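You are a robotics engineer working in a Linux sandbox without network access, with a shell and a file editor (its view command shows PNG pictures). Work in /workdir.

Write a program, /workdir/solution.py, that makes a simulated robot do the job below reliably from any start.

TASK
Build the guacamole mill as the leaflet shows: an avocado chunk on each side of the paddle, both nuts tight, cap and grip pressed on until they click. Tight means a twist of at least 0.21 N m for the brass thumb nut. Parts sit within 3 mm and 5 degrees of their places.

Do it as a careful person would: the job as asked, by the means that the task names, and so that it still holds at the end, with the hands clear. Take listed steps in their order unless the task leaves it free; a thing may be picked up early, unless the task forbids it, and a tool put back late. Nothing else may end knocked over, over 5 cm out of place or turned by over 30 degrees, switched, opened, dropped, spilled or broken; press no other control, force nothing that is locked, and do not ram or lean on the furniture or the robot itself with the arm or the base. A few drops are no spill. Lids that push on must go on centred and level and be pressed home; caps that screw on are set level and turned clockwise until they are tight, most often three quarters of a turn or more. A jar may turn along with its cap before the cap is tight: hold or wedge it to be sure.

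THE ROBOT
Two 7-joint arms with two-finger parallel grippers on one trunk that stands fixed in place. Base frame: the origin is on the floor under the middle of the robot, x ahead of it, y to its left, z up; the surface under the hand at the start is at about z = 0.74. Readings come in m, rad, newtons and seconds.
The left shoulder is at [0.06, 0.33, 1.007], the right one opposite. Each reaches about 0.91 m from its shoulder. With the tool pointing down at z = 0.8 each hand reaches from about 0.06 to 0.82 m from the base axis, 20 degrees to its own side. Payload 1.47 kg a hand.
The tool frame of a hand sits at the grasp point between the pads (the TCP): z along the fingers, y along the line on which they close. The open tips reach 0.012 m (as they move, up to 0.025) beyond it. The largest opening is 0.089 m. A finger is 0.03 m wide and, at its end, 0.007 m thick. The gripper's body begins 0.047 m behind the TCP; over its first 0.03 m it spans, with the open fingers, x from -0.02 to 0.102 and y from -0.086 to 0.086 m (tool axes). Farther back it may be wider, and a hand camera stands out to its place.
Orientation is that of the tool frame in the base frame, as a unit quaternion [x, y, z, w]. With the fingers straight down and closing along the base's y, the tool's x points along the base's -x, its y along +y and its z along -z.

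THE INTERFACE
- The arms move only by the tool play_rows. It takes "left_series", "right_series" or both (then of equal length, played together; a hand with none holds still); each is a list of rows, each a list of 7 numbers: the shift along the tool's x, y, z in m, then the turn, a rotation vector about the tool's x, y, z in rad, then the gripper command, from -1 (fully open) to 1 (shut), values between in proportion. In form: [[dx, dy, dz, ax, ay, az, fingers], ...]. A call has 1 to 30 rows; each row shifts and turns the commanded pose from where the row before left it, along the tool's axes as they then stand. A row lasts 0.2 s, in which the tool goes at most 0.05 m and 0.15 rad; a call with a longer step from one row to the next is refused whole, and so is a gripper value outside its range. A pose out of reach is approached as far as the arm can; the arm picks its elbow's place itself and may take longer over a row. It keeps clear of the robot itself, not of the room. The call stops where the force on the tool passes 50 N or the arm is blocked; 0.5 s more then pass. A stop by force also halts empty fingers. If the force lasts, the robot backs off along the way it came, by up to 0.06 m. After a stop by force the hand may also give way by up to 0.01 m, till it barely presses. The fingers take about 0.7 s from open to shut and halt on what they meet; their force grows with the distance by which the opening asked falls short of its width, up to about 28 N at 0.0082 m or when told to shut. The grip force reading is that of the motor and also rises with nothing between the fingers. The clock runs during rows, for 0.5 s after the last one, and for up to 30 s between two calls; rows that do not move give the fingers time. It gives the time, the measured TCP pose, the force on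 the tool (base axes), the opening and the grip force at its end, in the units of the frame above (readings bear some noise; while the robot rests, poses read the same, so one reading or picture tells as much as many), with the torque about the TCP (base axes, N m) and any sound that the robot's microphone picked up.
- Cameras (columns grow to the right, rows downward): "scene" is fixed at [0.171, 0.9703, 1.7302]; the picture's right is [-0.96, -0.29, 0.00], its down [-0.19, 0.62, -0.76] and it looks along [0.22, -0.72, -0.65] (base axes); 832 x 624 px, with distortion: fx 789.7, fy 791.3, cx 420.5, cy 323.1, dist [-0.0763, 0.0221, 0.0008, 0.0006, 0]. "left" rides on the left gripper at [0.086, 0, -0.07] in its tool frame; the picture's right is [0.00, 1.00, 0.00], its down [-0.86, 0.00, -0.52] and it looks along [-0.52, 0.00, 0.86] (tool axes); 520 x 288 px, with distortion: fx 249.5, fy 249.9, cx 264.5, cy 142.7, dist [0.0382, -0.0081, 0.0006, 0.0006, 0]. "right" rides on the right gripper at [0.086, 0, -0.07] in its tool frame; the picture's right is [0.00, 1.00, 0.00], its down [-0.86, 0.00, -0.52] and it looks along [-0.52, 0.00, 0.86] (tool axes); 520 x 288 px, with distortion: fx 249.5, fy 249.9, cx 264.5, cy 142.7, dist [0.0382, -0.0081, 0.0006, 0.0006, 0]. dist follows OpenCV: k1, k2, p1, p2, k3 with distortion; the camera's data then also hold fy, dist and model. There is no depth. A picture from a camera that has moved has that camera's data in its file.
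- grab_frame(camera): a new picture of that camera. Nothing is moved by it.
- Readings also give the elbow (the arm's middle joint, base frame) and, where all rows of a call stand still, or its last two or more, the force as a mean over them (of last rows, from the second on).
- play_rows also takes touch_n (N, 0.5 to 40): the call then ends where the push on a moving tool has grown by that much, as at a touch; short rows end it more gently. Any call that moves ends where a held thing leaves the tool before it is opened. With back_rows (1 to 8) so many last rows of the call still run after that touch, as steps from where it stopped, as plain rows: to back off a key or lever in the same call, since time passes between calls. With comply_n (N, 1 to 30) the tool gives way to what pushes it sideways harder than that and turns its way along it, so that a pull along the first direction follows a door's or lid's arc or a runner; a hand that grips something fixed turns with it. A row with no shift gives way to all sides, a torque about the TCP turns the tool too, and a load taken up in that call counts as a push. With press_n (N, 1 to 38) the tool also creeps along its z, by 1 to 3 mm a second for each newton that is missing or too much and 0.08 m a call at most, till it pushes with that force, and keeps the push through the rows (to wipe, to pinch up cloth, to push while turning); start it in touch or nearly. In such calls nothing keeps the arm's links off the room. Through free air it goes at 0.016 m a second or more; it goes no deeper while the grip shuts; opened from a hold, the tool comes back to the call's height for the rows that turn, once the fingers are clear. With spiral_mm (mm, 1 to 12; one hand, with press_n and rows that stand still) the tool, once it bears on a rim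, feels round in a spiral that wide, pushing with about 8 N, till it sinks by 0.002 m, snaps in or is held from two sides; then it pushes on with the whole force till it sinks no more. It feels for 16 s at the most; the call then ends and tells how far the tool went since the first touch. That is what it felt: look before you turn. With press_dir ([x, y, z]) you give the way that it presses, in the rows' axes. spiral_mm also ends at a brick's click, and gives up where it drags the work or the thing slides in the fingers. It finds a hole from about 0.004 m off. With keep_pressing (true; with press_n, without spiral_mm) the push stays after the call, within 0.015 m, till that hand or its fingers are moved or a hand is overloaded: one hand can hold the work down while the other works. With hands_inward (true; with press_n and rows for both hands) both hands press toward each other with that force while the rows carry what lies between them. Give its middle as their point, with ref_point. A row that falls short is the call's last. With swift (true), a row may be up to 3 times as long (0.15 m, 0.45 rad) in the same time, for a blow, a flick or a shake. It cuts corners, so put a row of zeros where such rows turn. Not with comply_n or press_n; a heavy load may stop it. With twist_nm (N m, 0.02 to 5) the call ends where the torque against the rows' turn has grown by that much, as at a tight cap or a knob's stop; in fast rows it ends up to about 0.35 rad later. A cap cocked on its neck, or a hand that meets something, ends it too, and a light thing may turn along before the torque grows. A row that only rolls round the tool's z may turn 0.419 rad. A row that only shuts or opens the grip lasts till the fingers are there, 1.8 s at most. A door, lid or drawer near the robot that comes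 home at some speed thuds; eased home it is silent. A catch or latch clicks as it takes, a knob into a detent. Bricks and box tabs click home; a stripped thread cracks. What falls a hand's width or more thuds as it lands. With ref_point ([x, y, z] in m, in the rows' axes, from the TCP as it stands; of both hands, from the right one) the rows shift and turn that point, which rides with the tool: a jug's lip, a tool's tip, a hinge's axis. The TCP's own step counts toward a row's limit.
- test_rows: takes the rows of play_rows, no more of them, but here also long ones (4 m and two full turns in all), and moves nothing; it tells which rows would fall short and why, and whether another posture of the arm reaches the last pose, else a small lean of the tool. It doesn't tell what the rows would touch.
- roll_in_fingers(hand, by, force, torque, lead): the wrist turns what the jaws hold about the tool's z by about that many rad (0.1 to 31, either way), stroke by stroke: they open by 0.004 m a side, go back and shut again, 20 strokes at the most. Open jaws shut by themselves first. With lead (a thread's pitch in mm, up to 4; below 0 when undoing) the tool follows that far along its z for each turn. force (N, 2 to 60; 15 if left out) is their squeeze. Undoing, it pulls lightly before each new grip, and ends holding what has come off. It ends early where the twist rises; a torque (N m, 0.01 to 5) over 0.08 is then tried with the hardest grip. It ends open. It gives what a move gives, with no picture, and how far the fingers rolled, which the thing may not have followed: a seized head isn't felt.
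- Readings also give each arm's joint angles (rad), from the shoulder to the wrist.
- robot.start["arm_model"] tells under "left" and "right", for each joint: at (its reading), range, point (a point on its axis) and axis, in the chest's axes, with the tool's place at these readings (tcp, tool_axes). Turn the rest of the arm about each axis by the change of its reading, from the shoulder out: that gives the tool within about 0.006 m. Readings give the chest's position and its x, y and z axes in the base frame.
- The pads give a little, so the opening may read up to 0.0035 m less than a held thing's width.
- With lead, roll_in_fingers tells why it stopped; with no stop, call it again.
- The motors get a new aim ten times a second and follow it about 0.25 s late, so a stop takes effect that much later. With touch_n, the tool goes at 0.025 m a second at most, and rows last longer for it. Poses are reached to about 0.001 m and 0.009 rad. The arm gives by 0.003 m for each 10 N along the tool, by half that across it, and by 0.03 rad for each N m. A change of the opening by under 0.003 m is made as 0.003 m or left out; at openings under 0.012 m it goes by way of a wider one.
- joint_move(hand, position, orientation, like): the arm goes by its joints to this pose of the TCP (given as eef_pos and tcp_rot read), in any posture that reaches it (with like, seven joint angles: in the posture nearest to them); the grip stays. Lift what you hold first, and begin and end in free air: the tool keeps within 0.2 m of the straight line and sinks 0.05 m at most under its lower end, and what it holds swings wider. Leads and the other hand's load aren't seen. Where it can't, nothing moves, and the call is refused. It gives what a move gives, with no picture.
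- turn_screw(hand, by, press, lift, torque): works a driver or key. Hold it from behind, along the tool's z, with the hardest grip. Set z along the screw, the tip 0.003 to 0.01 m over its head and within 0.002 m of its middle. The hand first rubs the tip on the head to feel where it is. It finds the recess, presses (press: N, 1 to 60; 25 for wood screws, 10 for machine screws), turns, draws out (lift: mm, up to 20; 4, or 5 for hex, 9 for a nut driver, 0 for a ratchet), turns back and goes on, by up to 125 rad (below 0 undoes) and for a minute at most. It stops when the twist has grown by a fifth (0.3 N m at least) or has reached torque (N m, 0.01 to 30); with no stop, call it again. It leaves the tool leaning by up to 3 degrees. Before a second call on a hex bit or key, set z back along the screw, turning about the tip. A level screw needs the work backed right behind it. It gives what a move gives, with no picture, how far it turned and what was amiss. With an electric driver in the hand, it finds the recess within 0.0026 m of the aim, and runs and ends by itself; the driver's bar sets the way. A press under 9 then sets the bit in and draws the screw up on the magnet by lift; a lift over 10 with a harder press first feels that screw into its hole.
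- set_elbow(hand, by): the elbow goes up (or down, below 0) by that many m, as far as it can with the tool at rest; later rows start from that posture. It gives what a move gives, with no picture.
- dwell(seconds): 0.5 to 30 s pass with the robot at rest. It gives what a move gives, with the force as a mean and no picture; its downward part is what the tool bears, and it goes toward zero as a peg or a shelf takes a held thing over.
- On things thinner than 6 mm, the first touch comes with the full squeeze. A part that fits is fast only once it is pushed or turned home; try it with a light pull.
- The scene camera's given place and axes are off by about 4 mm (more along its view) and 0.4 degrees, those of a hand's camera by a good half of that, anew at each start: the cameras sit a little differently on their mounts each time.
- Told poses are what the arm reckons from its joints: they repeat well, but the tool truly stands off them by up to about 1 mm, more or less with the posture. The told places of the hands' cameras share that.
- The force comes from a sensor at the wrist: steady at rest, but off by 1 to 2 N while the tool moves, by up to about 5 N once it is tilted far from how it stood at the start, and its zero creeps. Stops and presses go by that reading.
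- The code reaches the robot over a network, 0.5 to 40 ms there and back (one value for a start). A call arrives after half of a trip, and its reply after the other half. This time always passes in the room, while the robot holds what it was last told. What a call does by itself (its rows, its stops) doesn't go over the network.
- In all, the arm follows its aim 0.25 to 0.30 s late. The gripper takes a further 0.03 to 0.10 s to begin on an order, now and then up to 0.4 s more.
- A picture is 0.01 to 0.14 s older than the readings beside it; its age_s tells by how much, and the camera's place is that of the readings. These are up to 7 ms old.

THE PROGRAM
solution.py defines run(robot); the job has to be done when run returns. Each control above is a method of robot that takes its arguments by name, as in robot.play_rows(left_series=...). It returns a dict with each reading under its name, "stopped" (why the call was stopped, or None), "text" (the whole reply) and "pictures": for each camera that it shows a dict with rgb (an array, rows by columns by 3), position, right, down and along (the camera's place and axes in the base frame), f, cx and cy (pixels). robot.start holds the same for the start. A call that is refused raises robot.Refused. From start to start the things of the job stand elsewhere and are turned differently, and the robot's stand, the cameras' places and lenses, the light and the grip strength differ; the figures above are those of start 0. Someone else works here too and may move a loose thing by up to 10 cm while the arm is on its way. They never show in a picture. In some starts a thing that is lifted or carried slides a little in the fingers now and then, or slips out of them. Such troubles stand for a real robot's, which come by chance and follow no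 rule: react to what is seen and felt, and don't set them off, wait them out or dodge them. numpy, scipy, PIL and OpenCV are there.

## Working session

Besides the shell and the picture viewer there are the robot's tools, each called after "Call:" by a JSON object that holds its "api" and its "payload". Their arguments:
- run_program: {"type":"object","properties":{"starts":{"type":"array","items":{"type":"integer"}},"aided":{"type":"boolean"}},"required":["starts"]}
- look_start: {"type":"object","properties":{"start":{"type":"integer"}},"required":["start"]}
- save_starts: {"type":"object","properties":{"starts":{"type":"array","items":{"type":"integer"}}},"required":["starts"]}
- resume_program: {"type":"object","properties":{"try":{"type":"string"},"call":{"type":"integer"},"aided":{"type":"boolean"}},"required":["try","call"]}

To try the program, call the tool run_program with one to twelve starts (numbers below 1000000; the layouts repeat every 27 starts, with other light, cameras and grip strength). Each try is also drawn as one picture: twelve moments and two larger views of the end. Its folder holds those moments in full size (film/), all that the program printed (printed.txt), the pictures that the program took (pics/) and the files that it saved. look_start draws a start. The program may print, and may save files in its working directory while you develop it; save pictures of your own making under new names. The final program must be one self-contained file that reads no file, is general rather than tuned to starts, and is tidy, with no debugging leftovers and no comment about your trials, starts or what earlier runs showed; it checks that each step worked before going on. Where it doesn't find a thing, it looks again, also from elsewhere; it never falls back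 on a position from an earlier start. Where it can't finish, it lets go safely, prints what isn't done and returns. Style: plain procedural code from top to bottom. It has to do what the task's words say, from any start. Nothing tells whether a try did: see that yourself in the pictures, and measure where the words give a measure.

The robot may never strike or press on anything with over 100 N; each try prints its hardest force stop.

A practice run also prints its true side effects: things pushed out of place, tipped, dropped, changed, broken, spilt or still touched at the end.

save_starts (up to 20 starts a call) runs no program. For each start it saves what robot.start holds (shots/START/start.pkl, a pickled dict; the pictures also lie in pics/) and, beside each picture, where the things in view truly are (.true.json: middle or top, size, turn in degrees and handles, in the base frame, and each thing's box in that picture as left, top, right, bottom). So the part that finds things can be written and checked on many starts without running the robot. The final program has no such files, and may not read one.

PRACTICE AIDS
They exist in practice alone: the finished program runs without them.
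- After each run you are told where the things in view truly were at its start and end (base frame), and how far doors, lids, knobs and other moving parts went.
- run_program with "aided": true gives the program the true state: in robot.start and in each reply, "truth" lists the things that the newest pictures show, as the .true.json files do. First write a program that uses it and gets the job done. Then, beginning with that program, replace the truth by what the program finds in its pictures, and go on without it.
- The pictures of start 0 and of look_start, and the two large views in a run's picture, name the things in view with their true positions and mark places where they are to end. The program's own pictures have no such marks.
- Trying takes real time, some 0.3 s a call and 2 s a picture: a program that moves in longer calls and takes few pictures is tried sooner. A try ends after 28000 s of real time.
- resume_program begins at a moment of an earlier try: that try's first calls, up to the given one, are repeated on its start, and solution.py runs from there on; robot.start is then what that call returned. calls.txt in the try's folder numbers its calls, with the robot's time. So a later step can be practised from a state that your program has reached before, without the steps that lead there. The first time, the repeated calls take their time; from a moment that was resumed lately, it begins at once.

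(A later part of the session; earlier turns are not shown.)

```bash
cd /workdir/dev; cat 60_routes.py 62_survey.py 64_grips.py
```

```text
# ---------------------------------------------------------------- finding room for the hand

PARKED = {'right': frame([0.26, -0.35, 1.14], pointing_down(0)), 'left': frame([0.26, 0.56, 1.14], pointing_down(0.8))}
# The pegs and the paddle's socket on the board, and a fence before the things at the table's far left.
FIXTURES = np.vstack([*[lathe((4, 0), (4, 13), x=x, y=y) for x in (-5, 55) for y in (-330, -390)],
                      lathe((11, 0), (11, 16), x=-85, y=-345), slab(500, 1, 0, 100, y=545, spacing=12)])
# How to look at a spot, in order of choice: the camera's dip in degrees, and how much farther off it stays.
STEEP = ((90, 0), (90, 0.04), (78, 0), (90, 0.08), (78, 0.06), (90, 0.13), (64, 0), (64, 0.08))
SLANTING = ((55, 0), (62, 0), (55, 0.04), (62, 0.05), (55, 0.09), (62, 0.1))
AHEAD = np.radians([0, -15, 15, -30, 30, -50, 50, -90, 90])
# The room round the mill into which someone may push it while a hand is on its way.
MILL_YARD = slab(300, 380, 0, 199, corner=75, spacing=20)
COLUMNS = [lathe((70, 700), (70, 1000), x=x / MM, y=y / MM)[::3] for x, y in SHOULDERS.values()]


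def hand_boxes(opening):
    """The hand as boxes (low corner, high corner) in the tool's axes; the first four are its pads."""
    half, tip = opening / 2 / MM, tip_reach(opening) / MM
    finger = np.array([[[-15, half, tip - 11], [15, half + 7.5, tip]], [[-16, half, tip - 45], [16, half + 13.5, tip - 11]],
                       [[-13, half, tip - 55], [13, half + 24, tip - 45]], [[-13, half, tip - 66], [13, half + 38, tip - 55]],
                       [[-8, half + 10, -85], [8, 52 + 0.76 * half, tip - 63]]])
    fingers = np.stack([finger, np.sort(finger * [1, -1, 1], axis=1)], 1).reshape(-1, 2, 3)
    return MM * np.concatenate([fingers, [
        [[-24, -53, -70], [24, 53, -47]], [[-31, -53, -110], [31, 53, -70]], [[-40, -55, -230], [40, 55, -110]],
        [[-58, -18, -120], [-30, 18, -77]], [[73, -14, -100], [111, 14, -63]],
        [[55, -7, -112], [80, 7, -85]], [[30, -7, -130], [55, 7, -100]]]])


def box_corners(boxes):
    return np.stack([boxes[:, pick, [0, 1, 2]] for pick in np.ndindex(2, 2, 2)], 1).reshape(-1, 3)


def gap_to(points, pose, boxes):
    """The least distance from some points to boxes that ride on a pose, up to 5 cm."""
    local = apply(inverse(pose), points).astype(np.float32)
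    local = local[((local > boxes[:, 0].min(0) - 0.05) & (local < boxes[:, 1].max(0) + 0.05)).all(1)]
    gaps = [np.maximum(np.maximum(low - local, local - high), 0) for low, high in boxes.astype(np.float32)]
    return np.sqrt(min((gap * gap).sum(1).min(initial=0.0025) for gap in gaps))


def to_wall(points):
    return apply(inverse(STATE['bench']), points)[..., 1] - WALL


def headroom(poses, boxes):
    """For each pose, the least distance of boxes that ride on it from the bench, and from the wall less a margin."""
    points = box_corners(boxes) @ poses[:, :3, :3].transpose(0, 2, 1) + poses[:, None, :3, 3]
    return np.minimum(points[..., 2] - ground(points), to_wall(points) - 0.008).min(1)


def bulk_of(part):
    """The points of a part that the hand keeps clear of; a spacer on its side may be rolled away a little."""
    points = body_of(part)
    if 'spacer' in part['kind'] and lean_of(part['pose']) > 80:
        aside = unit(np.cross(part['pose'][:3, 2], Z))
        points -= 0.3 * np.outer((points - middle_of(part)) @ aside, aside)
    return points


def obstacles(*but):
    """Points on all that stands on the bench, but for some parts."""
    rim = slab(*(BOARD_HIGH - BOARD_LOW) / MM, 0, 0)[::2] + [*(BOARD_LOW + BOARD_HIGH) / 2, 0]
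    rim = rim[np.isclose(rim[:, :2], BOARD_LOW).any(1) | np.isclose(rim[:, :2], BOARD_HIGH).any(1)]
    points = np.vstack([apply(STATE['bench'], np.vstack([FIXTURES, rim])), *STATE['battens'], *COLUMNS,
                        *[bulk_of(part) for part in STATE['parts'] if not any(part is other for other in but)]])
    return points[np.unique(np.round(points / 0.003) @ [1e6, 1e3, 1], return_index=True)[1]]


def other_hand(hand):
    return HANDS[hand == 'right']


def arm_balls(hand, angles):
    """For rows of joint angles: the middles of the balls that stand for elbow, forearm and wrist."""
    joints = arm_frames(hand, angles)[1]
    return np.stack([joints[:, 3], (joints[:, 3] + joints[:, 4]) / 2, joints[:, 4], joints[:, 6]], 1)


@functools.cache
def parked_arm(hand):
    return cKDTree([*arm_balls(hand, postures(hand, [PARKED[hand]])[0])[0], PARKED[hand][:3, 3] + Z * 0.06])


def arm_gaps(hand, angles, points):
    """For rows of joint angles: the least distance of forearm and wrist from some points, the wall and the other arm."""
    balls, radii = arm_balls(hand, angles), np.array([0.1, 0.095, 0.095, 0.06])
    gaps = [cKDTree(points).query(balls, distance_upper_bound=0.16)[0], to_wall(balls),
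            parked_arm(other_hand(hand)).query(balls)[0] - 0.115]
    return (np.min(gaps, 0) - radii).min(1)


def judge(hand, poses, openings, points, rise, least=None):
    """What each tool pose costs, coming down on it from above: infinite if it is out of reach or has no room."""
    least = least or STATE['least gap']
    poses, costs, shapes = np.array(poses), np.full(len(poses), np.inf), [hand_boxes(opening) for opening in openings]
    roomy = np.min([headroom(poses, boxes) for boxes in shapes], 0) > least
    if not roomy.any():
        return costs
    angles, good = postures(hand, poses)
    above, good_above = postures(hand, [shifted(pose, Z * rise) for pose in poses], angles)
    good &= good_above & (np.abs(above - angles).max(1) < 0.5 + 3 * rise) & (arm_gaps(hand, angles, points) > 0.005)
    for index in np.flatnonzero(good & roomy):
        gap, height = min(0.05, to_wall(apply(poses[index], box_corners(shapes[0]))).min() / 2 - 0.007), 0.0
        while gap > least and height < rise + 0.004:
            here = gap_to(points, shifted(poses[index], Z * height), shapes[0])
            gap, height = min(gap, here + height / 20 * (here > least)), height + max(here, 0.004)
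        if gap > least:
            wrist, stretched = np.abs(angles[index, 4:]), above[index, 3] < 0.72
            costs[index] = 4 * np.exp(-gap / 0.005) + 0.3 * wrist[0] + 0.1 * wrist[2] ** 2 + 2 * (wrist[2] > 2.85) + 3 * stretched
    return costs


def route_is_clear(hand, stations, points, margin):
    """Whether the hand and its load stay clear while the joints go evenly from each posture to the next."""
    path = np.vstack([np.linspace(a, b, int(np.abs(b - a).max() / (0.012 + 2 * margin)) + 2)
                      for a, b in zip(stations, stations[1:])])
    poses = arm_frames(hand, path)[0]
    shapes = [(np.eye(4), hand_boxes(float(reading(hand, 'width'))))]
    if STATE['held']:
        body = KINDS[STATE['held']['part']['kind']]['body']
        strips = np.array_split(body[body[:, 1].argsort()], 8)
        shapes.append((STATE['held']['pose'], np.array([[strip.min(0), strip.max(0)] for strip in strips])))
    return (all(headroom(poses @ place, boxes).min() > margin for place, boxes in shapes)
            and all(gap_to(points, pose @ place, boxes) > margin for pose in poses[np.argsort(poses[:, 2, 3])] for place, boxes in shapes)
            and arm_gaps(hand, path, points).min() > -0.01)


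def stations_over(hand, pose, angles, points, margin):
    """The clear poses at and straight over a pose that the arm reaches from its posture there, each with its posture."""
    poses = [shifted(pose, Z * rise) for rise in np.arange(11) * 0.025]
    above, good = postures(hand, poses, angles)
    above[0], good[0] = angles, True
    return [station for station, within in zip(zip(poses, above), np.cumprod(good))
            if within and route_is_clear(hand, [station[1]] * 2, points, margin)]


def find_route(hand, goal, points, margin, detour):
    """The lowest clear route from straight over the tool to straight over a pose, as poses with postures, or None."""
    start, ways = STATE['aim'][hand], [[]]
    if detour:
        passes = [frame([x, y * (1 if hand == 'left' else -1), 1.14], pose[:3, :3])
                  for pose in (goal, start) for x, y in ((0.5, 0.15), (0.4, 0.3))]
        passes = [shifted(pose, unit([*(SHOULDERS[hand] - pose[:2, 3]), 0]) * inward + Z * up)
                  for pose in (goal, start) for inward, up in ((0.06, 0.06), (0.12, 0.1))] + passes
        ways += [[(pose, angles)] for pose, angles, good in zip(passes, *postures(hand, passes)) if good]
    ladders = [stations_over(hand, start, reading(hand, 'joint angles'), points, margin),
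               stations_over(hand, goal, postures(hand, [goal])[0][0], points, margin)]
    rungs = {tuple(sum(pose[2, 3] < height for pose, _ in ladder[:-1]) for ladder in ladders)
             for height in np.arange(0.75, 1.3, 0.025)} if all(ladders) else ()
    routes = [[ladders[0][up], *way, ladders[1][down]] for way in ways for up, down in sorted(rungs)]
    return next((route for route in routes if route_is_clear(hand, [angles for _, angles in route], points, margin)), None)


def travel(hand, goal):
    """Takes the tool to a pose: straight up, across by the joints, straight down; near the mill, from high up and slowly."""
    other = other_hand(hand)
    if np.linalg.norm(STATE['aim'][other][:3, 3] - PARKED[other][:3, 3]) > 0.01 and goal is not PARKED[hand]:
        travel(other, PARKED[other])
    points, yard = obstacles(*[STATE['held']['part']] if STATE['held'] else []), apply(placed('base')[0]['pose'], MILL_YARD)
    near_mill = not route_is_clear(hand, postures(hand, [goal] * 2)[0], yard, 0.03)
    route = near_mill and find_route(hand, goal, np.vstack([points, yard]), 0.014, False)
    for margin, detour in ((0.02, False), (0.01, False), (0.02, True), (0.007, True), (0.003, True)):
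        route = route or find_route(hand, goal, points, margin, detour)
    if not route:
        raise Setback(f'no clear route for the {hand} hand')
    if route[0][0][2, 3] > STATE['aim'][hand][2, 3]:
        go(hand, route[0][0], stride=0.03)
    for pose, angles in route[1:]:
        swing_to(hand, pose, angles)
    if route[-1][0][2, 3] > goal[2, 3]:
        go(hand, goal, **{'stride': 0.005, 'touch_n': 8} if near_mill else {'stride': 0.03})


def hands_for(spot):
    """The hands that may work at a spot, the handier one first."""
    return ('left', 'right') if spot[1] > STATE['bench'][1, 3] + 0.12 else ('right', 'left')[:1 + (spot[1] > -0.2)]


def view_of(spot, distance, headings=None, hand=None, vantages=STEEP):
    """Takes a picture of a spot from the handiest place, with the camera toward one of some headings, the first if it can."""
    points, choices = obstacles(), np.arange(12) * np.pi / 6 if headings is None else headings
    for hand in [hand] if hand else hands_for(spot):
        for dip, further in vantages:
            axes = [pointing_down(angle, np.radians(dip - 90) + CAMERA_DIP) for angle in choices]
            poses = [frame(spot - tool @ apply(CAMERA_MOUNT, Z * (distance + further)), tool) for tool in axes]
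            costs = judge(hand, poses, [float(reading(hand, 'width'))], points, 0.02, least=0.022)
            costs += 0 if headings is None else 2 * np.abs(wrap(headings - headings[0], np.pi))
            if np.isfinite(costs.min()):
                travel(hand, poses[costs.argmin()])
                return look(hand)
    raise Setback('there is no place to look from')


# ---------------------------------------------------------------- looking over the bench

# Places for the camera over the bench, in the axes of the mill's base: hand, x, y and heading.
LOOKOUTS = (('right', -0.13, -0.05, 1.57), ('right', -0.02, -0.2, 1.57), ('right', -0.13, -0.3, -1.57),
            ('right', 0.03, -0.36, -1.57), ('left', -0.13, 0.36, 1.57), ('left', -0.07, 0.2, -1.57))
SURE, SEEN = 0.45, 0.3


def overhead(place, heading):
    """The tool's pose with its camera at a place and looking straight down."""
    axes = pointing_down(heading, CAMERA_DIP)
    return frame(place - axes @ CAMERA_MOUNT[:3, 3], axes)


def find_base():
    """Raises the hands, finds the mill's base and returns the pictures taken."""
    pictures = STATE['robot'].start['pictures']
    views = [make_view(hand, pictures[hand], FULL_OPENING, STATE['mount'][hand]) for hand in HANDS]
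    for hand in HANDS:
        if STATE['aim'][hand][2, 3] < 1.07:
            lift(hand, 1.08 - STATE['aim'][hand][2, 3], stride=0.025)
    swing_to('left', PARKED['left'], postures('left', [PARKED['left']])[0][0])
    for place in ([0.5, -0.08, 1.22], [0.45, -0.25, 1.22], [0.45, 0.08, 1.22]):
        goal = overhead(place, np.pi / 2)
        swing_to('right', goal, postures('right', [goal])[0][0])
        views.append(look('right'))
        for part in sort_out(sightings('base', views) + sightings('deck', views), []):
            if part['kind'] == 'base' and part['score'] > 0.5:
                part.update(pose=part['pose'] @ frame(axes=turn(Z * np.pi * (part['pose'][0, 0] < 0))), placed=True)
                STATE['parts'], STATE['bench'] = [part], part['pose']
                return views[2:]
    raise Setback('the base of the mill is not to be seen')


def find_leaflet(views):
    """Finds the leaflet behind the mill, so that the hands keep clear of it."""
    def pose_of(x, y, heading):
        return STATE['bench'] @ frame([x, y, TABLE_TOP - BOARD_TOP], turn(Z * heading))

    best = np.array([0.17, 0.0, 0.0])
    for scale in (4, 2, 2, 1):
        for step in np.diag([0.007, 0.012, 0.03]) * scale:
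            best = max((best + k * step for k in range(-2, 3)), key=lambda at: cover('leaflet', pose_of(*at), views))
    pose = fit('leaflet', pose_of(*best), views, (8, 8, 0.1), (0.1, 0.1, 3))[0]
    STATE['parts'].append({'kind': 'leaflet', 'pose': pose, 'score': 1.0, 'placed': True})


def loose(kind=None):
    held = STATE['held'] and STATE['held']['part']
    return [part for part in STATE['parts'] if not part['placed'] and part is not held and kind in (None, part['kind'])]


def placed(kind):
    return [part for part in STATE['parts'] if part['placed'] and part['kind'] == kind]


def notice(views, afresh=None):
    """Brings the loose parts up to date with new pictures; looks anew for those in doubt, and for one kind."""
    for view in views:
        view.pop('clear', None)
    parts = loose()
    for part in parts:
        points = body_of(part)[::5]
        seen = [view for view in views if sample(clear_pixels(view), project(view, points)[None]).mean() > 0.6
                and unit(view['eye'][:3, 3] - points[0])[2] > 0.5]
        if seen:
            pose, part['score'] = settle(part['kind'], part['pose'], seen, 3, (5, 3, 2))
            part['pose'] = pose if part['score'] > SURE else part['pose']
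    others = [part for part in STATE['parts'] if not any(part is one for one in parts)]
    for kind, traits in KINDS.items():
        known = sum(part['kind'] == kind and part['score'] > SURE for part in STATE['parts'])
        if known < traits['count'] or kind == afresh:
            parts += sightings(kind, views)
    STATE['parts'] = others + sort_out(parts, others)


def survey(shift=(0, 0)):
    """Takes pictures of the whole bench from above."""
    views = []
    for hand, x, y, heading in LOOKOUTS:
        goal = overhead(apply(STATE['bench'], [x + shift[0], y + shift[1], 0.39]), heading)
        if postures(hand, [goal])[1][0]:
            travel(hand, goal)
            set_opening(hand, FULL_OPENING)
            views.append(look(hand))
    return views


def take_stock():
    """Finds the base, the leaflet and the parts, and with their help the true mounts of the cameras."""
    views = find_base() + survey()
    find_leaflet(views)
    notice(views)
    marks = [part for part in STATE['parts']
             if part['score'] > 0.6 and lean_of(part['pose']) < 2 and part['kind'] not in ('leaflet', 'crank')]
    for hand in HANDS:
        own = [view for view in views if view['hand'] == hand]
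        STATE['mount'][hand] = calibrate(own, marks) if own else STATE['mount'][hand]
    for part in loose() + placed('base'):
        part['pose'] = settle(part['kind'], part['pose'], views, 2, (3, 2))[0]
        length, spots = BATTENS.get(part['kind'], (0, ()))
        on_board = shifted(part['pose'], Z * (BOARD_TOP - part['pose'][2, 3]))
        STATE['battens'] += [apply(on_board, slab(length, 12, 0, 9, y=y, spacing=3)) for y in spots]


# ---------------------------------------------------------------- choosing a grip

def pinch(point, width, bite, pitch=0, aside=0, spin=0, roll=0, cost=0.0):
    """A way to hold a part: the pads close on a point of it, so far within their tips and aside (mm, degrees)."""
    axes = turn(Z * np.radians(spin)) @ turn(X * np.radians(roll)) @ pointing_down(0, np.radians(pitch))
    place = np.multiply(point, MM) - axes @ [aside * MM, 0, tip_reach(width * MM) - bite * MM]
    return {'pose': frame(place, axes), 'width': width * MM, 'cost': cost}


def from_above(point, width, depth, pitches=(0, -15, 15), spins=(0,), roll=0):
    """Pinches from above, in which the pads reach so deep under a point at the top of the part."""
    return [pinch(np.subtract(point, Z * (depth - 15 * abs(np.sin(np.radians(pitch))))), width, 0, pitch, 0, spin, roll,
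                  cost=abs(pitch) / 10) for pitch in pitches for spin in spins]


def across(height, width, depth, pitches, cost=0):
    """Pinches for a turned part that lies on its side, in which a corner of the pads reaches so deep past its axis."""
    return [pinch((np.sign(pitch) * depth, 0, height), width, 0, pitch, 15 * np.sign(pitch * (90 - abs(pitch))),
                  cost=cost + abs(abs(pitch) - 45) / 25 + 7 / depth) for pitch in pitches]


def tube_grips(length, width):
    return (from_above((0, 0, length), width, 20) + across(length - 16, width, 7.5, (-45, 45, -60, 60, -30, 30, -75, 75))
            + across(8, width, 6, (-70, 70), cost=3))


GRIPS = {
    'long spacer': tube_grips(75, 20),
    'short spacer': tube_grips(60, 20),
    'bowl': [grip for side in (-1, 1) for grip in from_above((0, side * 58, 56), 6, 15, roll=-15 * side)],
    'deck': from_above((63.5, 0, 12), 17, 16, spins=(-90, 90))
    + [{**grip, 'cost': 4} for grip in from_above((63.5, 0, 12), 17, 10, (0,), (-90, 90))],
    'hopper': [grip for side in (-1, 1) for grip in from_above((0, side * 59, 66), 5, 17, roll=-12 * side)],
    'sieve': from_above((0, 0, 19), 22, 13),
    'paddle': from_above((0, 0, 106), 10, 30, (0,), range(0, 180, 15)) + from_above((0, 0, 106), 10, 25, (-15, 15), (0, 90))
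    + [grip for height in (76, 92) for grip in across(height, 10, 8.4 - height / 20, (45, 55, 37), cost=6)],
    'chunk': [pinch((x, 0, 19), 42, 4.5, pitch * side, 0, 90 + 90 * side)
              for x, pitch in ((-7, 13), (-7, 11), (-3, 8), (-5, 7), (-3, 6), (0, 4)) for side in (1, -1)],
    'bridge': from_above((0, 0, 14), 30, 11, spins=(90,)),
    'nut': from_above((0, 0, 14), 29, 11, (0,)),
    'crank': from_above((0, -24, 12), 24, 9.5, spins=(-90, 90)),
    'cap': from_above((0, 0, 18), 18, 14),
    'grip': from_above((0, 0, 35), 26, 20) + across(22, 26, 9.5, (-45, 45, -60, 60, -30, 30)),
}
# Further grips that serve only to set a part down where it is easier to take.
ROUGH_GRIPS = {
    'long spacer': [grip for height in (37, 60) for depth in (7.5, 3) for grip in across(height, 20, depth, (-90, 90))],
    'short spacer': [grip for depth in (7.5, 3) for grip in across(30, 20, depth, (-90, 90))],
    'bridge': [grip for y in (-55, 55) for grip in from_above((0, y, 14), 30, 11, (0,), (-90, 90))]
    + [pinch((0, y, z), 30, 0, pitch, 0, 90, cost=4) for y, z, pitch in ((-90, 6, 50), (-97, 3, 36), (-100, 2, 30))],
    'chunk': from_above((-5, 0, 29), 42, 20, (0, -15, 15, -30, 30), (0, 180)),
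    'nut': [pinch((0, 0, 9.5), 29, bite, pitch, aside, cost=4 / bite + abs(aside) / 10 + abs(pitch) / 60)
            for bite in (2.5, 5) for pitch in (0, 20, -20, 40, -40, 60, -60, 90, -90) for aside in (-9, 0, 9)]
    + [pinch((0, 0, 12), 29, 0, pitch, 15 * np.sign(pitch), cost=4) for pitch in (120, -120, 130, -130)],
    'cap': across(15, 18, 6.5, (-45, 45, -38, 38)) + across(13, 18, 6.5, (-30, 30)) + across(8, 18, 6.5, (-90, 90)),
    'grip': across(22, 26, 9.5, (-90, 90)),
}


def symmetries(kind, flips=False):
    """The turns that leave a kind of part looking the same."""
    traits = KINDS[kind]
    turns = [frame(axes=turn(Z * 2 * np.pi * k / traits['turns'])) for k in range(traits['turns'])]
    over = frame(Z * traits['height'], turn(X * np.pi))
    return turns + [over @ one for one in turns if flips and traits['flips']]


def release_opening(width):
    """How far the fingers open to let go of a part; a wide part leaves little room."""
    return width + (0.008 if width < 0.04 else 0.004)


def best_seat(hand, kind, grip, seats, points, limit=np.inf):
    """For a part held in a grip: the cost, the part's pose and the tool's pose at the handiest of some seats."""
    best, pads = (limit, None, None), hand_boxes(grip['width'])[:4]
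    for seat in sorted(seats, key=lambda seat: seat['cost']):
        if seat['cost'] < best[0]:
            poses = [seat['pose'] @ one @ grip['pose'] for one in symmetries(kind)]
            costs = judge(hand, poses, [release_opening(grip['width']), grip['width']], points, seat['rise']) + seat['cost']
            costs[[cost < best[0] and gap_to(points, pose, pads) < 0.5 * MM for pose, cost in zip(poses, costs)]] = np.inf
            if costs.min() < best[0]:
                best = (costs.min(), seat, poses[costs.argmin()])
    return best


def plan_pick(part, grips, seats, *without):
    """The handiest way to take a part to one of some seats, if some other parts were not there, or None."""
    kind, plans = part['kind'], []
    points, others = obstacles(*without), obstacles(part, *without)
    stands = [part['pose'] @ one for one in symmetries(kind, flips=True)]
    for rank, hand in enumerate(hands_for(middle_of(part))):
        rank += STATE['failed'][kind, hand] ** 2 / 2
        for grip in sorted(grips, key=lambda grip: grip['cost']):
            least = min([plan['cost'] for plan in plans], default=np.inf) - grip['cost'] - rank
            at_seat = None
            options = [stand for stand in stands if (stand @ grip['pose'])[2, 2] < -0.45]
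            for spare in (0.022, 0.012, 0.006) if options and least > 0 else ():
                costs = judge(hand, [stand @ grip['pose'] for stand in options],
                              [grip['width'] + spare, grip['width']], points, HOVER)
                costs += [2 * ((stand @ grip['pose'])[2, 0] < -0.4) for stand in options]
                if costs.min() < least:
                    at_seat = best_seat(hand, kind, grip, seats, others, least)[0] if at_seat is None else at_seat
                    cost = costs.min() + at_seat
                    if cost < least:
                        least = cost
                        plans.append({'cost': cost + grip['cost'] + rank, 'kind': kind, 'hand': hand, 'grip': grip, 'seats': seats,
                                      'stand': options[costs.argmin()], 'opening': grip['width'] + spare})
    return min(plans, key=lambda plan: plan['cost'], default=None)
```

```bash
cd /workdir/dev; cat 66_seats.py 75_job.py
```

```text
# ---------------------------------------------------------------- the places in the mill

RODS_AT = [(0, -92), (0, 92)]
# For each kind, in the leaflet's order: the part that shows where it goes, its spots on that part, its height there,
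# and the heights above its place at which it may catch on the way down, each with the play that it has (all in mm).
PLACES = {
    'long spacer': ('base', RODS_AT, 22, {177: 0.8}),
    'bowl': ('base', [(0, 0)], 22, {5: 1.2}),
    'deck': ('base', [(0, 0)], 97, {102: 0.8}),
    'hopper': ('deck', [(0, 0)], -6, {18: 1.2}),
    'sieve': ('hopper', [(0, 0)], 3.5, {15: 1.2}),
    'paddle': ('sieve', [(0, 0)], 3.5, {16: 0.8}),
    'chunk': ('paddle', [(28, 0), (-28, 0)], 0, {}),
    'short spacer': ('deck', RODS_AT, 12, {90: 0.8}),
    'bridge': ('paddle', [(0, 0)], 71, {57: 2, 47: 1.2, 35.5: 0.7, 31: 0.8}),
    'nut': ('bridge', RODS_AT, 14, {16: 0.8}),
    'crank': ('paddle', [(0, 0)], 106, {22: 0.9, 12: 0.7}),
    'cap': ('crank', [(0, 0)], 12, {10: 0.8}),
    'grip': ('crank', [(0, -62)], 12, {20: 0.8}),
}
ON_RODS = ('long spacer', 'deck', 'short spacer', 'bridge')
# For parts that fit only when rightly turned: how far from their middle a turn takes up their play.
LEVERS = {'deck': ROD_Y, 'bridge': ROD_Y, 'crank': 0.016}
PECKS = 45
# From how far over their places some parts may be let go, where the hand has no room lower down (mm).
DROPS = {'long spacer': (0, 20, 40, 60), 'short spacer': (0, 20, 40, 60), 'chunk': (2, 5, 9, 16, 20, 25, 30)}
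# The heights over their places under which parts have found their way in, to be let go, turned or pressed (mm).
LOW_ENOUGH = {'bowl': 2.2, 'nut': 11, 'cap': 4, 'grip': 6}
THREAD, TIGHT = 1.25 * MM, 0.3
# The crank hangs a little on the shaft's key, and turns on it by so much to either side (rad).
CRANK_SAG, CRANK_PLAY = 0.06, 0.05
SOFT_SQUEEZE = 2 * MM
HOVER, SQUEEZE_OPENING = 0.06, 0.058
# The room that the mill takes up as it grows.
MILL = np.vstack([slab(150, 230, 0, 109, spacing=12), lathe((64, 109), (64, 157)), slab(30, 220, 109, 199, spacing=12)])


def places(kind):
    """The poses of a kind of part in the finished mill."""
    guide, spots, z, _ = PLACES[kind]
    pose = placed(guide)[0]['pose']
    pointer = placed({'chunk': 'paddle', 'crank': 'paddle', 'nut': 'bridge'}.get(kind, 'deck')) or placed('base')
    level = turn(Z * wrap(heading_of(pointer[0]['pose']), np.pi))
    axes = pose[:3, :3] if guide == 'crank' else level
    if kind == 'chunk':
        pose = shifted(pose, (placed('deck')[0]['pose'] - pose)[:3, 3] * [0.5, 0.5, 0])
    return [frame(pose[:3, 3] + axes @ [x * MM, y * MM, z * MM], axes if kind == 'grip' else level @ turn(Z * np.pi * (x < 0)))
            for x, y in spots]


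def free_seats(kind, but=None):
    """Where a part may be let go: at a place that no other has taken, or, where it can slide home, some way above it."""
    seats = []
    for index, pose in enumerate(places(kind)):
        if not any(part['place'] == index and part is not but for part in placed(kind)):
            for short in np.multiply(DROPS.get(kind, [0]), MM):
                catches = {height * MM - short: room * MM for height, room in PLACES[kind][3].items()}
                rise = max([0.016 if kind == 'nut' else 0.04 - short, *catches]) + 0.018
                seats.append({'place': index, 'pose': shifted(pose, Z * short), 'short': short, 'catches': catches,
                              'rise': rise, 'cost': short * (5 if catches else 300)})
    return seats


def serving_hands():
    """The hands that reach over the middle of the mill."""
    over = frame(apply(placed('base')[0]['pose'], Z * 0.26), pointing_down(0))
    return [hand for hand in HANDS if postures(hand, [over])[1][0]] or HANDS


def pick_cost(hand, kind, pose, points):
    """What it would cost to take a part with a pose in a grip that brings it to its place, or stands a nut or the cap up."""
    lying = lean_of(pose) > 45
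    standing_up = {'nut': across(9.5, 29, 3, (45, -45)), 'cap': ROUGH_GRIPS['cap'][:2]}
    grips = standing_up[kind] if lying and kind in standing_up else GRIPS[kind][:6]
    turns = symmetries(kind, flips=True)[::2 if KINDS[kind]['turns'] > 2 and not lying else 1]
    tools = [pose @ one @ grip['pose'] for grip in grips for one in turns]
    tools, width = [tool for tool in tools if tool[2, 2] < -0.45], GRIPS[kind][0]['width']
    return judge(hand, tools, [width + 0.012, width], points, HOVER).min() if tools else np.inf


def spare_seats(part):
    """Free spots on the bench where a part may be set down, upright or else on its side, and be taken again with ease."""
    kind, found = part['kind'], []
    others = np.vstack([obstacles(part), apply(placed('base')[0]['pose'], MILL)])
    taken = cKDTree(np.vstack([others[others[:, 2] > BOARD_TOP + 2 * MM], body_of(part)])[:, :2])
    spots = apply(STATE['bench'], np.stack(np.meshgrid(np.arange(-0.21, 0.24, 0.01), np.arange(-0.5, 0.51, 0.01), [0]), -1))
    spots = spots.reshape(-1, 3)
    hands = serving_hands()
    reach = np.min([np.linalg.norm(spots[:, :2] - SHOULDERS[hand], axis=1) for hand in hands], 0)
    spots = spots[(reach > 0.26) & (reach < 0.66) & (taken.query(spots[:, :2])[0] > 0.03)]
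    for lean in (0,) if lean_of(part['pose']) < 70 else (90,) if lean_of(part['pose']) > 135 else (0, 90):
        for heading in np.arange(4 if lean else max(1, 4 // KINDS[kind]['turns'])) * np.pi / 2:
            shape = resting(kind, np.zeros(3), heading, lean, 0)
            plan = np.unique(np.round(apply(shape, KINDS[kind]['body'])[:, :2] / 0.008), axis=0) * 0.008
            points = spots[:, None] + np.c_[plan, np.zeros(len(plan))]
            room, beyond = taken.query(points[..., :2], distance_upper_bound=0.1)[0].min(1), off_board(points)
            costs = np.linalg.norm(spots - middle_of(part), axis=1) + 6 * np.exp(-room / 0.03)
            to_edges = apply(inverse(STATE['bench']), points)[..., :2].min(1) - [TABLE_EDGE + 0.025, WALL + 0.06]
            costs[(room < 0.016) | (beyond.max(1) > -0.006) & (beyond.min(1) < 0.015) | (to_edges.min(1) < 0)] = np.inf
            for _ in range(6):
                spot, cost = spots[costs.argmin()], costs.min()
                costs[np.linalg.norm(spots - spot, axis=1) < 0.06] = np.inf
                pose = shifted(shape, [*spot[:2], ground(spot)])
                hand = min(hands, key=lambda hand: np.linalg.norm(spot[:2] - SHOULDERS[hand]))
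                cost += pick_cost(hand, kind, pose, others) + lean / (8 if kind in ('nut', 'cap') else 30) if np.isfinite(cost) else 0
                found += [(cost, pose)] if np.isfinite(cost) else []
    return [{'pose': shifted(pose, Z * short), 'short': short, 'catches': {}, 'rise': HOVER, 'cost': cost + 100 * short}
            for cost, pose in sorted(found, key=lambda pair: pair[0])[:16]
            for short in ((0, 0.005, 0.009, 0.012) if kind in ('nut', 'cap', 'bridge') else (0,))]


def plan_aside(part, *without):
    return plan_pick(part, GRIPS[part['kind']] + ROUGH_GRIPS.get(part['kind'], []), spare_seats(part), *without)


def first_to_move(part, plan_for):
    """The loose neighbour of a part without which there would be a plan for it, or None."""
    near = cKDTree(body_of(part))
    gaps = [(near.query(body_of(other))[0].min(), other) for other in loose() if other is not part]
    for gap, other in sorted(gaps, key=lambda pair: pair[0])[:3]:
        if gap < 0.07 and plan_for(other) and plan_aside(other):
            return other
    return None


def in_the_way(part):
    """Which part to set aside, if there is no way to bring a part straight to its place: a neighbour or the part itself."""
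    seats = free_seats(part['kind'])
    return (first_to_move(part, lambda other: plan_pick(part, GRIPS[part['kind']], seats, other))
            or plan_aside(part) and part or first_to_move(part, lambda other: plan_aside(part, other)))


def under_deck():
    """The loose parts that could not be taken from under the deck's edge."""
    deck = cKDTree(apply(places('deck')[0], DECK)[:, :2])
    return [part for part in loose() if part['kind'] != 'deck' and deck.query(body_of(part)[:, :2])[0].min() < 0.042]


# ---------------------------------------------------------------- the steps

def put_in(kind, choice):
    """Brings a loose part of a kind to its place, or first makes that possible."""
    part, views = find(kind, choice)
    plan = plan_pick(part, GRIPS[kind], free_seats(kind))
    if plan is None:
        return set_aside(in_the_way(part) or part)
    log('plan', plan['hand'], round(plan['cost'], 2), plan['opening'], 'tool lean %.0f' % (180 - lean_of(plan['stand'] @ plan['grip']['pose'])))
    guide = PLACES[kind][0]
    if placed(guide)[0].get('seen by') != plan['hand']:
        inspect(plan['hand'], [guide])
    take(part, plan, views)
    install(carry_to(free_seats(kind)))


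def install(seat):
    STATE['heard'] = ''
    lower_into(seat)
    fasten(seat)
    let_go(seat)


def put_right(part):
    """Takes hold of a part in the mill again: a nut, the crank or the cap to work it there, another to set it down better."""
    kind = part['kind']
    seats = [seat for seat in free_seats(kind, part) if seat['place'] == part['place']]
    plan = plan_pick(part, GRIPS[kind], seats)
    part['mended'] = part.get('mended', 0) + 1
    if plan is None:
        raise Setback(f'there is no way to take hold of the {kind} again')
    if kind in ('nut', 'crank', 'cap'):
        seize(part, plan)
        STATE['heard'], STATE['held']['seat'] = '', seats[0]
        fasten(seats[0])
        let_go(seats[0])
    else:
        take(part, plan)
        install(carry_to(seats))


def is_astray(part):
    """Whether a part that nothing guides into its place sits too far off it."""
    place = places(part['kind'])[part['place']]
    turned = abs(wrap(heading_of(part['pose']) - heading_of(place), np.pi)) * (KINDS[part['kind']]['turns'] < 3)
    off = np.linalg.norm(part['pose'][:2, 3] - place[:2, 3])
    log('off', part['kind'], round(off, 4), round(np.degrees(turned), 1))
    most_off, most_turned = {'bowl': (2.8, 9), 'paddle': (9, 3), 'chunk': (4, 8), 'crank': (9, 2.5)}.get(part['kind'], (15, 90))
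    return off > most_off * MM or turned > np.radians(most_turned)


def lies_elsewhere(part):
    """Looks over the bench for a part that does not show in its place."""
    kind, count = part['kind'], len(loose(part['kind']))
    forget(part)
    notice(survey(), afresh=kind)
    if sum(other['score'] > SURE for other in loose(kind)) > count:
        return True
    STATE['parts'] = [other for other in STATE['parts'] if other['placed'] or other['score'] > SURE] + [part]
    return False


def review(part):
    """Looks at a part that was let go in the mill, and does what it still needs."""
    kind = part['kind']
    inspect(part['hand'], [kind])
    if part['score'] < SEEN and not (part['felt'] or part.get('fast')):
        inspect(part['hand'], [kind], heading=np.pi / 2)
        if part['score'] < SEEN and lies_elsewhere(part):
            return
    if kind == 'grip' and not part.get('fast'):
        squeeze_grip(part)
    elif kind in ('nut', 'cap') and not part.get('fast') or is_astray(part) and part.get('mended', 0) < 2:
        put_right(part)
    else:
        part['home'] = True


def advance(kind, choice):
    """Does the next thing that the step for a kind of part needs."""
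    waiting = [part for part in placed(kind) if not part['home']]
    if waiting:
        review(waiting[0])
    elif kind == 'deck' and under_deck():
        set_aside(under_deck()[0])
    else:
        put_in(kind, choice)


def forget(part):
    STATE['parts'] = [other for other in STATE['parts'] if other is not part]


def recover():
    """After a setback: returns what a hand still holds, gives up what it has lost, and doubts the mill's place."""
    held, plan = STATE['held'], STATE['plan']
    if plan:
        plan['grip']['cost'] += 1
        STATE['failed'][plan['kind'], plan['hand']] += 1
    for part in STATE['parts']:
        part.pop('seen by', None)
    if held and is_held():
        put_back()
    elif held:
        seat = held['seat']
        off = held_pose()[:3, 3] - seat['pose'][:3, 3]
        if 'place' in seat and np.linalg.norm(off[:2]) < 5 * MM and off[2] < max([0.012, *seat['catches']]):
            let_go(seat)
        else:
            forget(held['part'])
    STATE.update(held=None, plan=None)


def undone():
    """The kinds of parts that are not yet all home, in the leaflet's order."""
    if 'pop' in STATE['heard']:
        STATE['heard'] = ''
        for part in placed('cap'):
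            part.update(fast=False, home=False)
    return [kind for kind in PLACES if sum(part['home'] for part in placed(kind)) < KINDS[kind]['count']]


def attempt(action, *arguments):
    """Does something; returns whether it went without a setback."""
    try:
        action(*arguments)
        return True
    except Setback as setback:
        print(f'Setback: {setback}.')
        log('SETBACK', setback)
        peek('right')
        peek('left')
        return False


def run(robot):
    get_ready(robot)
    tries, setbacks = collections.Counter(), collections.Counter()
    ready = attempt(take_stock)
    while ready and undone():
        kind = undone()[0]
        tries[kind] += 1
        STATE['least gap'] = (1.5 if tries[kind] < 8 else 0.6) * MM
        if tries[kind] > 20 or setbacks[kind] > 6:
            break
        log(checkpoint(kind))
        if STATE['held'] or not attempt(advance, kind, setbacks[kind]):
            setbacks[kind] += 1
            attempt(recover)
    if STATE['held']:
        attempt(recover)
    for hand in HANDS if ready else ():
        attempt(travel, hand, PARKED[hand])
    print(f"Not done: {', '.join(undone())}." if undone() else 'The mill is built.')
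```

```bash
cd /workdir/dev; sed -n 1,300p 70_steps.py
```

```text
# ---------------------------------------------------------------- taking a part

def seen_at(kind, spot, views):
    """The loose part of a kind that some new pictures show at a spot, or None."""
    notice(views, afresh=kind)
    log('close look', kind, [(round(p['score'], 2), middle_of(p), round(lean_of(p['pose']))) for p in loose(kind)])
    seen = [part for part in loose(kind) if part['score'] > SURE and np.linalg.norm(middle_of(part) - spot) < 0.025]
    return max(seen, key=lambda part: part['score'], default=None)


def brightness(view, pose, points):
    return sample(view['image'].mean(2), project(view, apply(pose, points))[None])


def sharpest_rest(kind, spot, views):
    """Of all the ways in which a small part may rest at a spot, the one whose outline follows the edges most closely."""
    poses = [resting(kind, spot, heading, lean, level) for lean, level in KINDS[kind]['rests']
             for heading in np.arange(12 if lean else 1) * np.pi / 6]
    poses = [settle(kind, pose, views, 4, (6, 3, 2))[0] for pose in poses if can_rest(kind, pose)]
    return max([settle(kind, pose, views, 2, (3, 2))[0] for pose in poses], key=lambda pose: sharpness(kind, pose, views))


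def hole_is_misplaced(kind, pose, view):
    """Whether a picture shows the hole of a lying cap or grip at the other end than was thought."""
    facing = unit(view['eye'][:3, 3] - apply(pose, KINDS[kind]['middle'])) @ pose[:3, 2]
    radius, contrast = {'cap': (0.0045, 0.55), 'grip': (0.0075, 0.78)}[kind]
    face = np.vstack([circle(share * radius, KINDS[kind]['height'] * (facing > 0)) for share in (0.2, 0.45, 0.75, 1)])
    dark, bright = np.percentile(brightness(view, pose, face), [10, 75])
    log('hole', kind, 'facing', round(facing, 2), round(dark / bright, 2), round(bright))
    return abs(facing) > 0.3 and (dark < contrast * bright) == (facing > 0)


def right_way_round(part, views):
    """The pose of a part that looks much the same another way round, by what tells the two apart in the last picture."""
    kind, view = part['kind'], views[-1]
    pose = sharpest_rest(kind, middle_of(part), views) if kind == 'cap' else part['pose']
    end_for_end = pose @ frame(Z * KINDS[kind]['height'], turn(X * np.pi))
    if kind == 'crank':
        pose = max(pose, pose @ frame(-Y * 0.062, turn(Z * np.pi)), key=lambda pose: brightness(view, pose, PIN_TOP).mean())
    elif kind == 'nut' and abs(pose[2, 2]) > 0.99:
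        pose = max(pose, end_for_end, key=lambda pose: settle(kind, pose, [view], 4)[1])
    elif kind in ('cap', 'grip') and lean_of(pose) > 45 and hole_is_misplaced(kind, pose, view):
        pose = end_for_end
    return pose if pose is part['pose'] else settle(kind, pose, views, 3, (5, 3, 2))[0]


def close_look(part):
    """Looks from close by at where a loose part was; returns it as it lies now, or None, and the pictures.

    A picture from above does not tell how a nut, the cap or a lying grip rests, so these get a slanting one too."""
    kind, spot = part['kind'], middle_of(part)
    size = np.ptp(KINDS[kind]['body'], axis=0).max()
    views = [view_of(spot, 0.18 + size / 2, AHEAD if size > 0.2 else None)]
    part = seen_at(kind, spot, views)
    if part and (kind in ('nut', 'cap') or kind == 'grip' and lean_of(part['pose']) > 45):
        pose = sharpest_rest(kind, middle_of(part), views) if kind == 'cap' else part['pose']
        turns = np.radians(np.arange(90, 450, 30) if kind == 'nut' else np.add.outer([0, -15, 15, -30, 30], [0, 180]).ravel())
        headings = np.arctan2(pose[1, 2], pose[0, 2]) + turns if lean_of(pose) > 4 else None
        views.append(view_of(middle_of(part), 0.18, headings, vantages=SLANTING))
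        part = seen_at(kind, spot, views)
    if part:
        part['pose'] = right_way_round(part, views)
        log('way round', kind, middle_of(part), round(lean_of(part['pose'])), part['pose'][:3, 2], round(np.degrees(heading_of(part['pose']))))
    return part, views


def find(kind, choice=0):
    """Finds a loose part of a kind, if need be by looking over the whole bench again; returns it and some pictures."""
    for shift in (None, (0, 0), (0.06, 0.07), (-0.04, -0.08)):
        if shift:
            notice(survey(shift), afresh=kind)
        for _ in range(3):
            known = sorted([part for part in loose(kind) if part['score'] > SURE], key=lambda part: lean_of(part['pose']))
            part, views = close_look(known[choice % len(known)]) if known else (None, [])
            if part:
                return part, views
    raise Setback(f'no {kind} is to be seen')


def hover_over(part, plan, views):
    """Brings the open hand over a part and looks whether it is still there; returns its pose for the grip."""
    hand, grip, kind = plan['hand'], plan['grip'], part['kind']
    travel(hand, shifted(plan['stand'] @ grip['pose'], Z * HOVER))
    set_opening(hand, plan['opening'])
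    if part['placed']:
        return plan['stand']
    view = look(hand)
    guesses = [part['pose']]
    if kind in BATTENS:
        guesses = [shifted(part['pose'], Z * (level - part['pose'][2, 3])) for _, level in KINDS[kind]['rests']]
    pose = max((settle(kind, guess, [view, *views], 2, (6, 3, 2)) for guess in guesses), key=lambda fitted: fitted[1])[0]
    share = fit(kind, pose, [view], (1, 1, 1), (0.3, 0.3, 1), reaches=(4, 3))[1]
    log('hover', kind, round(share, 2), pose[:3, 3] - part['pose'][:3, 3], round(lean_of(pose)))
    if share < 0.3:
        raise Setback(f'the {kind} is no longer where it was')
    spin = swing(plan['stand'][:3, 2], pose[:3, 2] * np.sign(pose[:3, 2] @ plan['stand'][:3, 2]))
    stand = pose @ inverse(part['pose']) @ plan['stand']
    part['pose'] = pose
    return frame(stand[:3, 3], spin @ plan['stand'][:3, :3]) if KINDS[kind]['turns'] > 2 else stand


def held_pose():
    held = STATE['held']
    return shifted(tool_pose(held['hand']) @ held['pose'], Z * held['higher'])


def tool_for(pose):
    """The tool's pose at which the held part has a pose."""
    return shifted(pose, -Z * STATE['held']['higher']) @ inverse(STATE['held']['pose'])


def check_hold(resting_still=False):
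    """Finds in a picture how the held part sits in the fingers, where it may have slid or swung.

    While the part still rests on the bench, this also tells how much higher it is than camera and arm make it out."""
    held = STATE['held']
    view, kind = look(held['hand']), held['part']['kind']
    tool = view['tool']
    pads = apply(tool, Z * (tip_reach(held['width']) - 0.007))
    axes = np.c_[unit(np.cross(tool[:3, 1], Z)), tool[:3, 1], unit(np.cross(np.cross(tool[:3, 1], Z), tool[:3, 1]))]
    roll = 4 if kind in ('bowl', 'hopper') else 0.4
    before = tool @ held['pose']
    if resting_still:
        fits = [fit(kind, before, [view], (0.3, 0.3, 1.3), (roll, 0.5, 0.4), axes, pads, (5, 3, 2))]
    else:
        fits = [fit(kind, shifted(before, -Z * slid * MM), [view], (0.3, 0.2, 1.5 if slid else 0.6), (roll, 1, 0.4), axes, pads, (5, 3, 2))
                for slid in (0, 3, 6, 9)]
        fits.append(fit(kind, before, [view], (1, 0.3, 4), (roll, 5, 0.6), axes, pads, (16, 10, 6, 3, 2)))
    scores = [sharpness(kind, pose, [view]) - 0.08 * (index > 0) for index, (pose, _) in enumerate(fits)]
    pose, share = fits[np.argmax(scores)]
    log('in hand', round(share, 2), (pose - before)[:3, 3] @ axes, np.degrees(turn_of(pose @ inverse(before)) @ axes).round(1), np.round(scores, 2))
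    if kind == 'crank':
        pose = fit('keyhole', pose, [view], (1, 1, 0.01), (0.01, 0.01, 0.01), reaches=(4, 3, 2))[0]
    if resting_still:
        held['higher'] = (before - pose)[2, 3]
    held['pose'] = inverse(tool) @ pose
    return share


def seize(part, plan, views=()):
    """Goes down on a part and closes the fingers on it."""
    hand, grip, kind = plan['hand'], plan['grip'], part['kind']
    STATE['plan'] = plan
    stand = hover_over(part, plan, views)
    goal = stand @ grip['pose']
    go(hand, shifted(goal, Z * min(0.045, STATE['aim'][hand][2, 3] - goal[2, 3])), stride=0.01)
    stopped = move(hand, shifted(goal, Z * 0.02), stride=0.004, touch_n=4) or move(hand, goal, stride=0.003, touch_n=4)
    if stopped and tool_pose(hand)[2, 3] > goal[2, 3] + 2 * MM:
        raise Setback(f'the fingers met something on their way to the {kind}')
    set_opening(hand, grip['width'] - SOFT_SQUEEZE if kind == 'chunk' else 0)
    width = float(reading(hand, 'width'))
    if abs(width - grip['width']) > 4.5 * MM or width < 0.7 * MM:
        set_opening(hand, plan['opening'])
        raise Setback(f'the fingers did not close on the {kind} as they should')
    miss = inverse(tool_pose(hand)) @ goal
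    in_socket = kind == 'paddle' and lean_of(stand) < 10
    origin = {'pose': stand, 'short': 0, 'catches': {16 * MM: 0.8 * MM} if in_socket else {}, 'rise': HOVER,
              **({'place': part['place']} if part['placed'] else {})}
    STATE['held'] = {'hand': hand, 'part': part, 'width': grip['width'], 'from': origin, 'seat': origin, 'higher': 0.0,
                     'pose': frame(miss[:3, 3] * [1, 0, 1], turn(turn_of(miss) * Y)) @ inverse(grip['pose'])}
    part['placed'] = False


def take(part, plan, views=()):
    """Seizes a part and lifts it."""
    seize(part, plan, views)
    check_hold(resting_still=True)
    lift(plan['hand'], 0.012, stride=0.004)
    lift(plan['hand'], HOVER - 0.012)


def is_held():
    """Whether the fingers still bear on what they took; for the soft grip on a chunk, a picture may have to tell."""
    hand, kind = STATE['held']['hand'], STATE['held']['part']['kind']
    return reading(hand, 'width') > 0.5 * MM and (reading(hand, 'gripper_force') > 0.6 or kind == 'chunk' and check_hold() > 0.5)


def check_still_held():
    held = STATE['held']
    if not is_held() or reading(held['hand'], 'width') < held['width'] - 6 * MM:
        raise Setback(f"the {held['part']['kind']} has slipped")


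# ---------------------------------------------------------------- setting a part down

def carry_to(seats):
    """Carries the held part to over the handiest of some seats; returns the seat with the part's pose in it."""
    held = STATE['held']
    hand, kind = held['hand'], held['part']['kind']
    for _ in range(3):
        grip = {'pose': inverse(held['pose']), 'width': held['width']}
        _, seat, tool = best_seat(hand, kind, grip, seats, obstacles(held['part']))
        if seat is None:
            raise Setback(f'there is no room to set the {kind} down as it is held')
        goal = tool @ held['pose']
        travel(hand, shifted(tool, Z * seat['rise']))
        held['seat'] = {**seat, 'pose': goal}
        check_still_held()
        if check_hold() < 0.25:
            raise Setback(f'the {kind} does not sit in the fingers as it should')
        if np.linalg.norm(turn_of(grip['pose'] @ held['pose'])) < 0.06:
            return held['seat']
    raise Setback(f'the {kind} keeps shifting in the fingers')


def height_over(seat):
    return held_pose()[2, 3] - seat['pose'][2, 3]


def sink(seat, end, touch):
    """Lowers the held part straight to a height over its seat, slowly where it may catch; returns whether it met something."""
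    hand, height, rows = STATE['held']['hand'], height_over(seat), []
    down, goal = -STATE['aim'][hand][2, :3], shifted(STATE['aim'][hand], Z * (end - height))
    while height > end + 1e-4:
        near = any(-4 * MM < height - catch < 6 * MM for catch in [*seat['catches'], 0])
        step = min(1.3 * MM if near else 4 * MM, height - end)
        rows.append([*(down * step).tolist(), 0, 0, 0, STATE['fingers'][hand]])
        height -= step
    stopped = play(hand, rows, touch_n=touch)
    note_aim(hand, goal, stopped)
    return bool(stopped)


def push_on_part():
    """The force on the held part, beyond what the tool bore with it in free air."""
    return reading(STATE['held']['hand'], 'ft_force') - STATE['held']['weight']


def peck_in(seat, play_room, lever):
    """Taps the held part down at the likeliest spots not yet tried, till it goes in; its seat then lies there.

    With a lever, the distance from the part's middle at which it has to fit, its turn is searched too."""
    hand, start, pose = STATE['held']['hand'], STATE['aim'][STATE['held']['hand']], held_pose()
    axes = np.c_[np.cross(unit(start[:3, 1] * [1, 1, 0]), Z), unit(start[:3, 1] * [1, 1, 0]), Z]
    across_hole, turned = np.linspace(-4.5, 4.5, 31) * MM, np.linspace(-1.6, 1.6, 9) * MM if lever else [0]
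    spots = np.stack(np.meshgrid(across_hole, across_hole, turned), -1).reshape(-1, 3)
    odds = np.exp(-np.linalg.norm(spots / MM / [1.1, 0.75, 0.45], axis=1))
    for _ in range(PECKS):
        spot = spots[odds.argmax()]
        above = nudged(start, pose[:3, 3], axes, [*spot[:2], 2 * MM, 0, 0, spot[2] / (lever or 1)])
        raised = shifted(STATE['aim'][hand], Z * (above[2, 3] - STATE['aim'][hand][2, 3]))
        go(hand, raised, above, above, shifted(above, -Z * 5.5 * MM), stride=0.003)
        check_still_held()
        moved = held_pose()[:3, 3] - pose[:3, 3]
        reached = np.r_[moved @ axes[:, :2], turn_of(held_pose() @ inverse(pose))[2] * lever]
        log('peck', spot * 1000, reached * 1000, round(moved[2] * 1000, 1), push_on_part())
        if push_on_part()[2] < 2.5 or moved[2] < -2.7 * MM:
            seat['pose'] = shifted(seat['pose'], (held_pose() - seat['pose'])[:3, 3] * [1, 1, 0])
            return
        for centre, share in ((reached, 0.8), (spot, 0.3)):
            odds *= 1 - share * np.exp(-(np.linalg.norm(spots - centre, axis=1) / play_room) ** 4)
    raise Setback(f"the {STATE['held']['part']['kind']} does not find its way in")


def wiggle_down(depth):
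    """Lowers the held part in small circles and rocks it a little, past a ledge or a tight spot."""
    hand, centre = STATE['held']['hand'], held_pose()[:3, 3]
    rounds = [(np.cos(row * np.pi / 4), np.sin(row * np.pi / 4), row / 16) for row in range(16)] + [(0, 0, 1)]
    move(hand, *[nudged(STATE['aim'][hand], centre, np.eye(3), [1.3 * MM * x, 1.3 * MM * y, -depth * share, 0.015 * x, 0.015 * y, 0])
                 for x, y, share in rounds], touch_n=12)


def slide_down(seat, end, enough):
    """Lowers the held part toward a height over its seat till it is low enough, and works it in where it catches.

    A part that stays stuck just short of that has slid in the fingers. Returns whether it has come to bear on something."""
    kind, lowest, stalls = STATE['held']['part']['kind'], np.inf, 0
    last_catch = min(seat['catches'], default=-np.inf)
    while stalls < (4 if seat['catches'] else 1):
        on_rods = kind in ON_RODS and height_over(seat) < last_catch - 3 * MM
        touched = sink(seat, end, touch=2.5 if kind == 'chunk' else 9 if on_rods else 4)
        height = height_over(seat)
        log('height', round(height, 4), held_pose()[:2, 3] - seat['pose'][:2, 3], touched)
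        check_still_held()
        if height < enough or stalls and height < min(enough + 6 * MM, last_catch - 5 * MM):
            return touched or push_on_part()[2] > 2.5
        stalls, lowest = (stalls + 1) * (height > lowest - 1.5 * MM), min(lowest, height)
        catch = min(seat['catches'], key=lambda catch: abs(height - catch), default=np.inf)
        if stalls and abs(height - catch) < 3.5 * MM:
            peck_in(seat, seat['catches'][catch], LEVERS.get(kind, 0) * (catch == last_catch))
        elif stalls and seat['catches']:
            wiggle_down(min(height - end, 0.006))
    raise Setback(f'the {kind} does not go into its place')


def line_up(seat, height):
    """Lowers the held part to a height over its seat in short steps, and takes up what the arm strays from its aim."""
    hand = STATE['held']['hand']
    for rest in (0.004, 0.002, 0):
        go(hand, shifted(seat['pose'], Z * (height + rest)) @ inverse(held_pose()) @ STATE['aim'][hand], stride=0.002)
        log('line', held_pose()[:3, 3] - seat['pose'][:3, 3], np.degrees(turn_of(held_pose() @ inverse(seat['pose']))))


def is_on_rod():
    """Whether something holds the spacer in the fingers from the side."""
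    hand, along = STATE['held']['hand'], placed('base')[0]['pose'][:3, 1]
    start = STATE['aim'][hand]
    for way in (2, -2, 3.5, -3.5):
```

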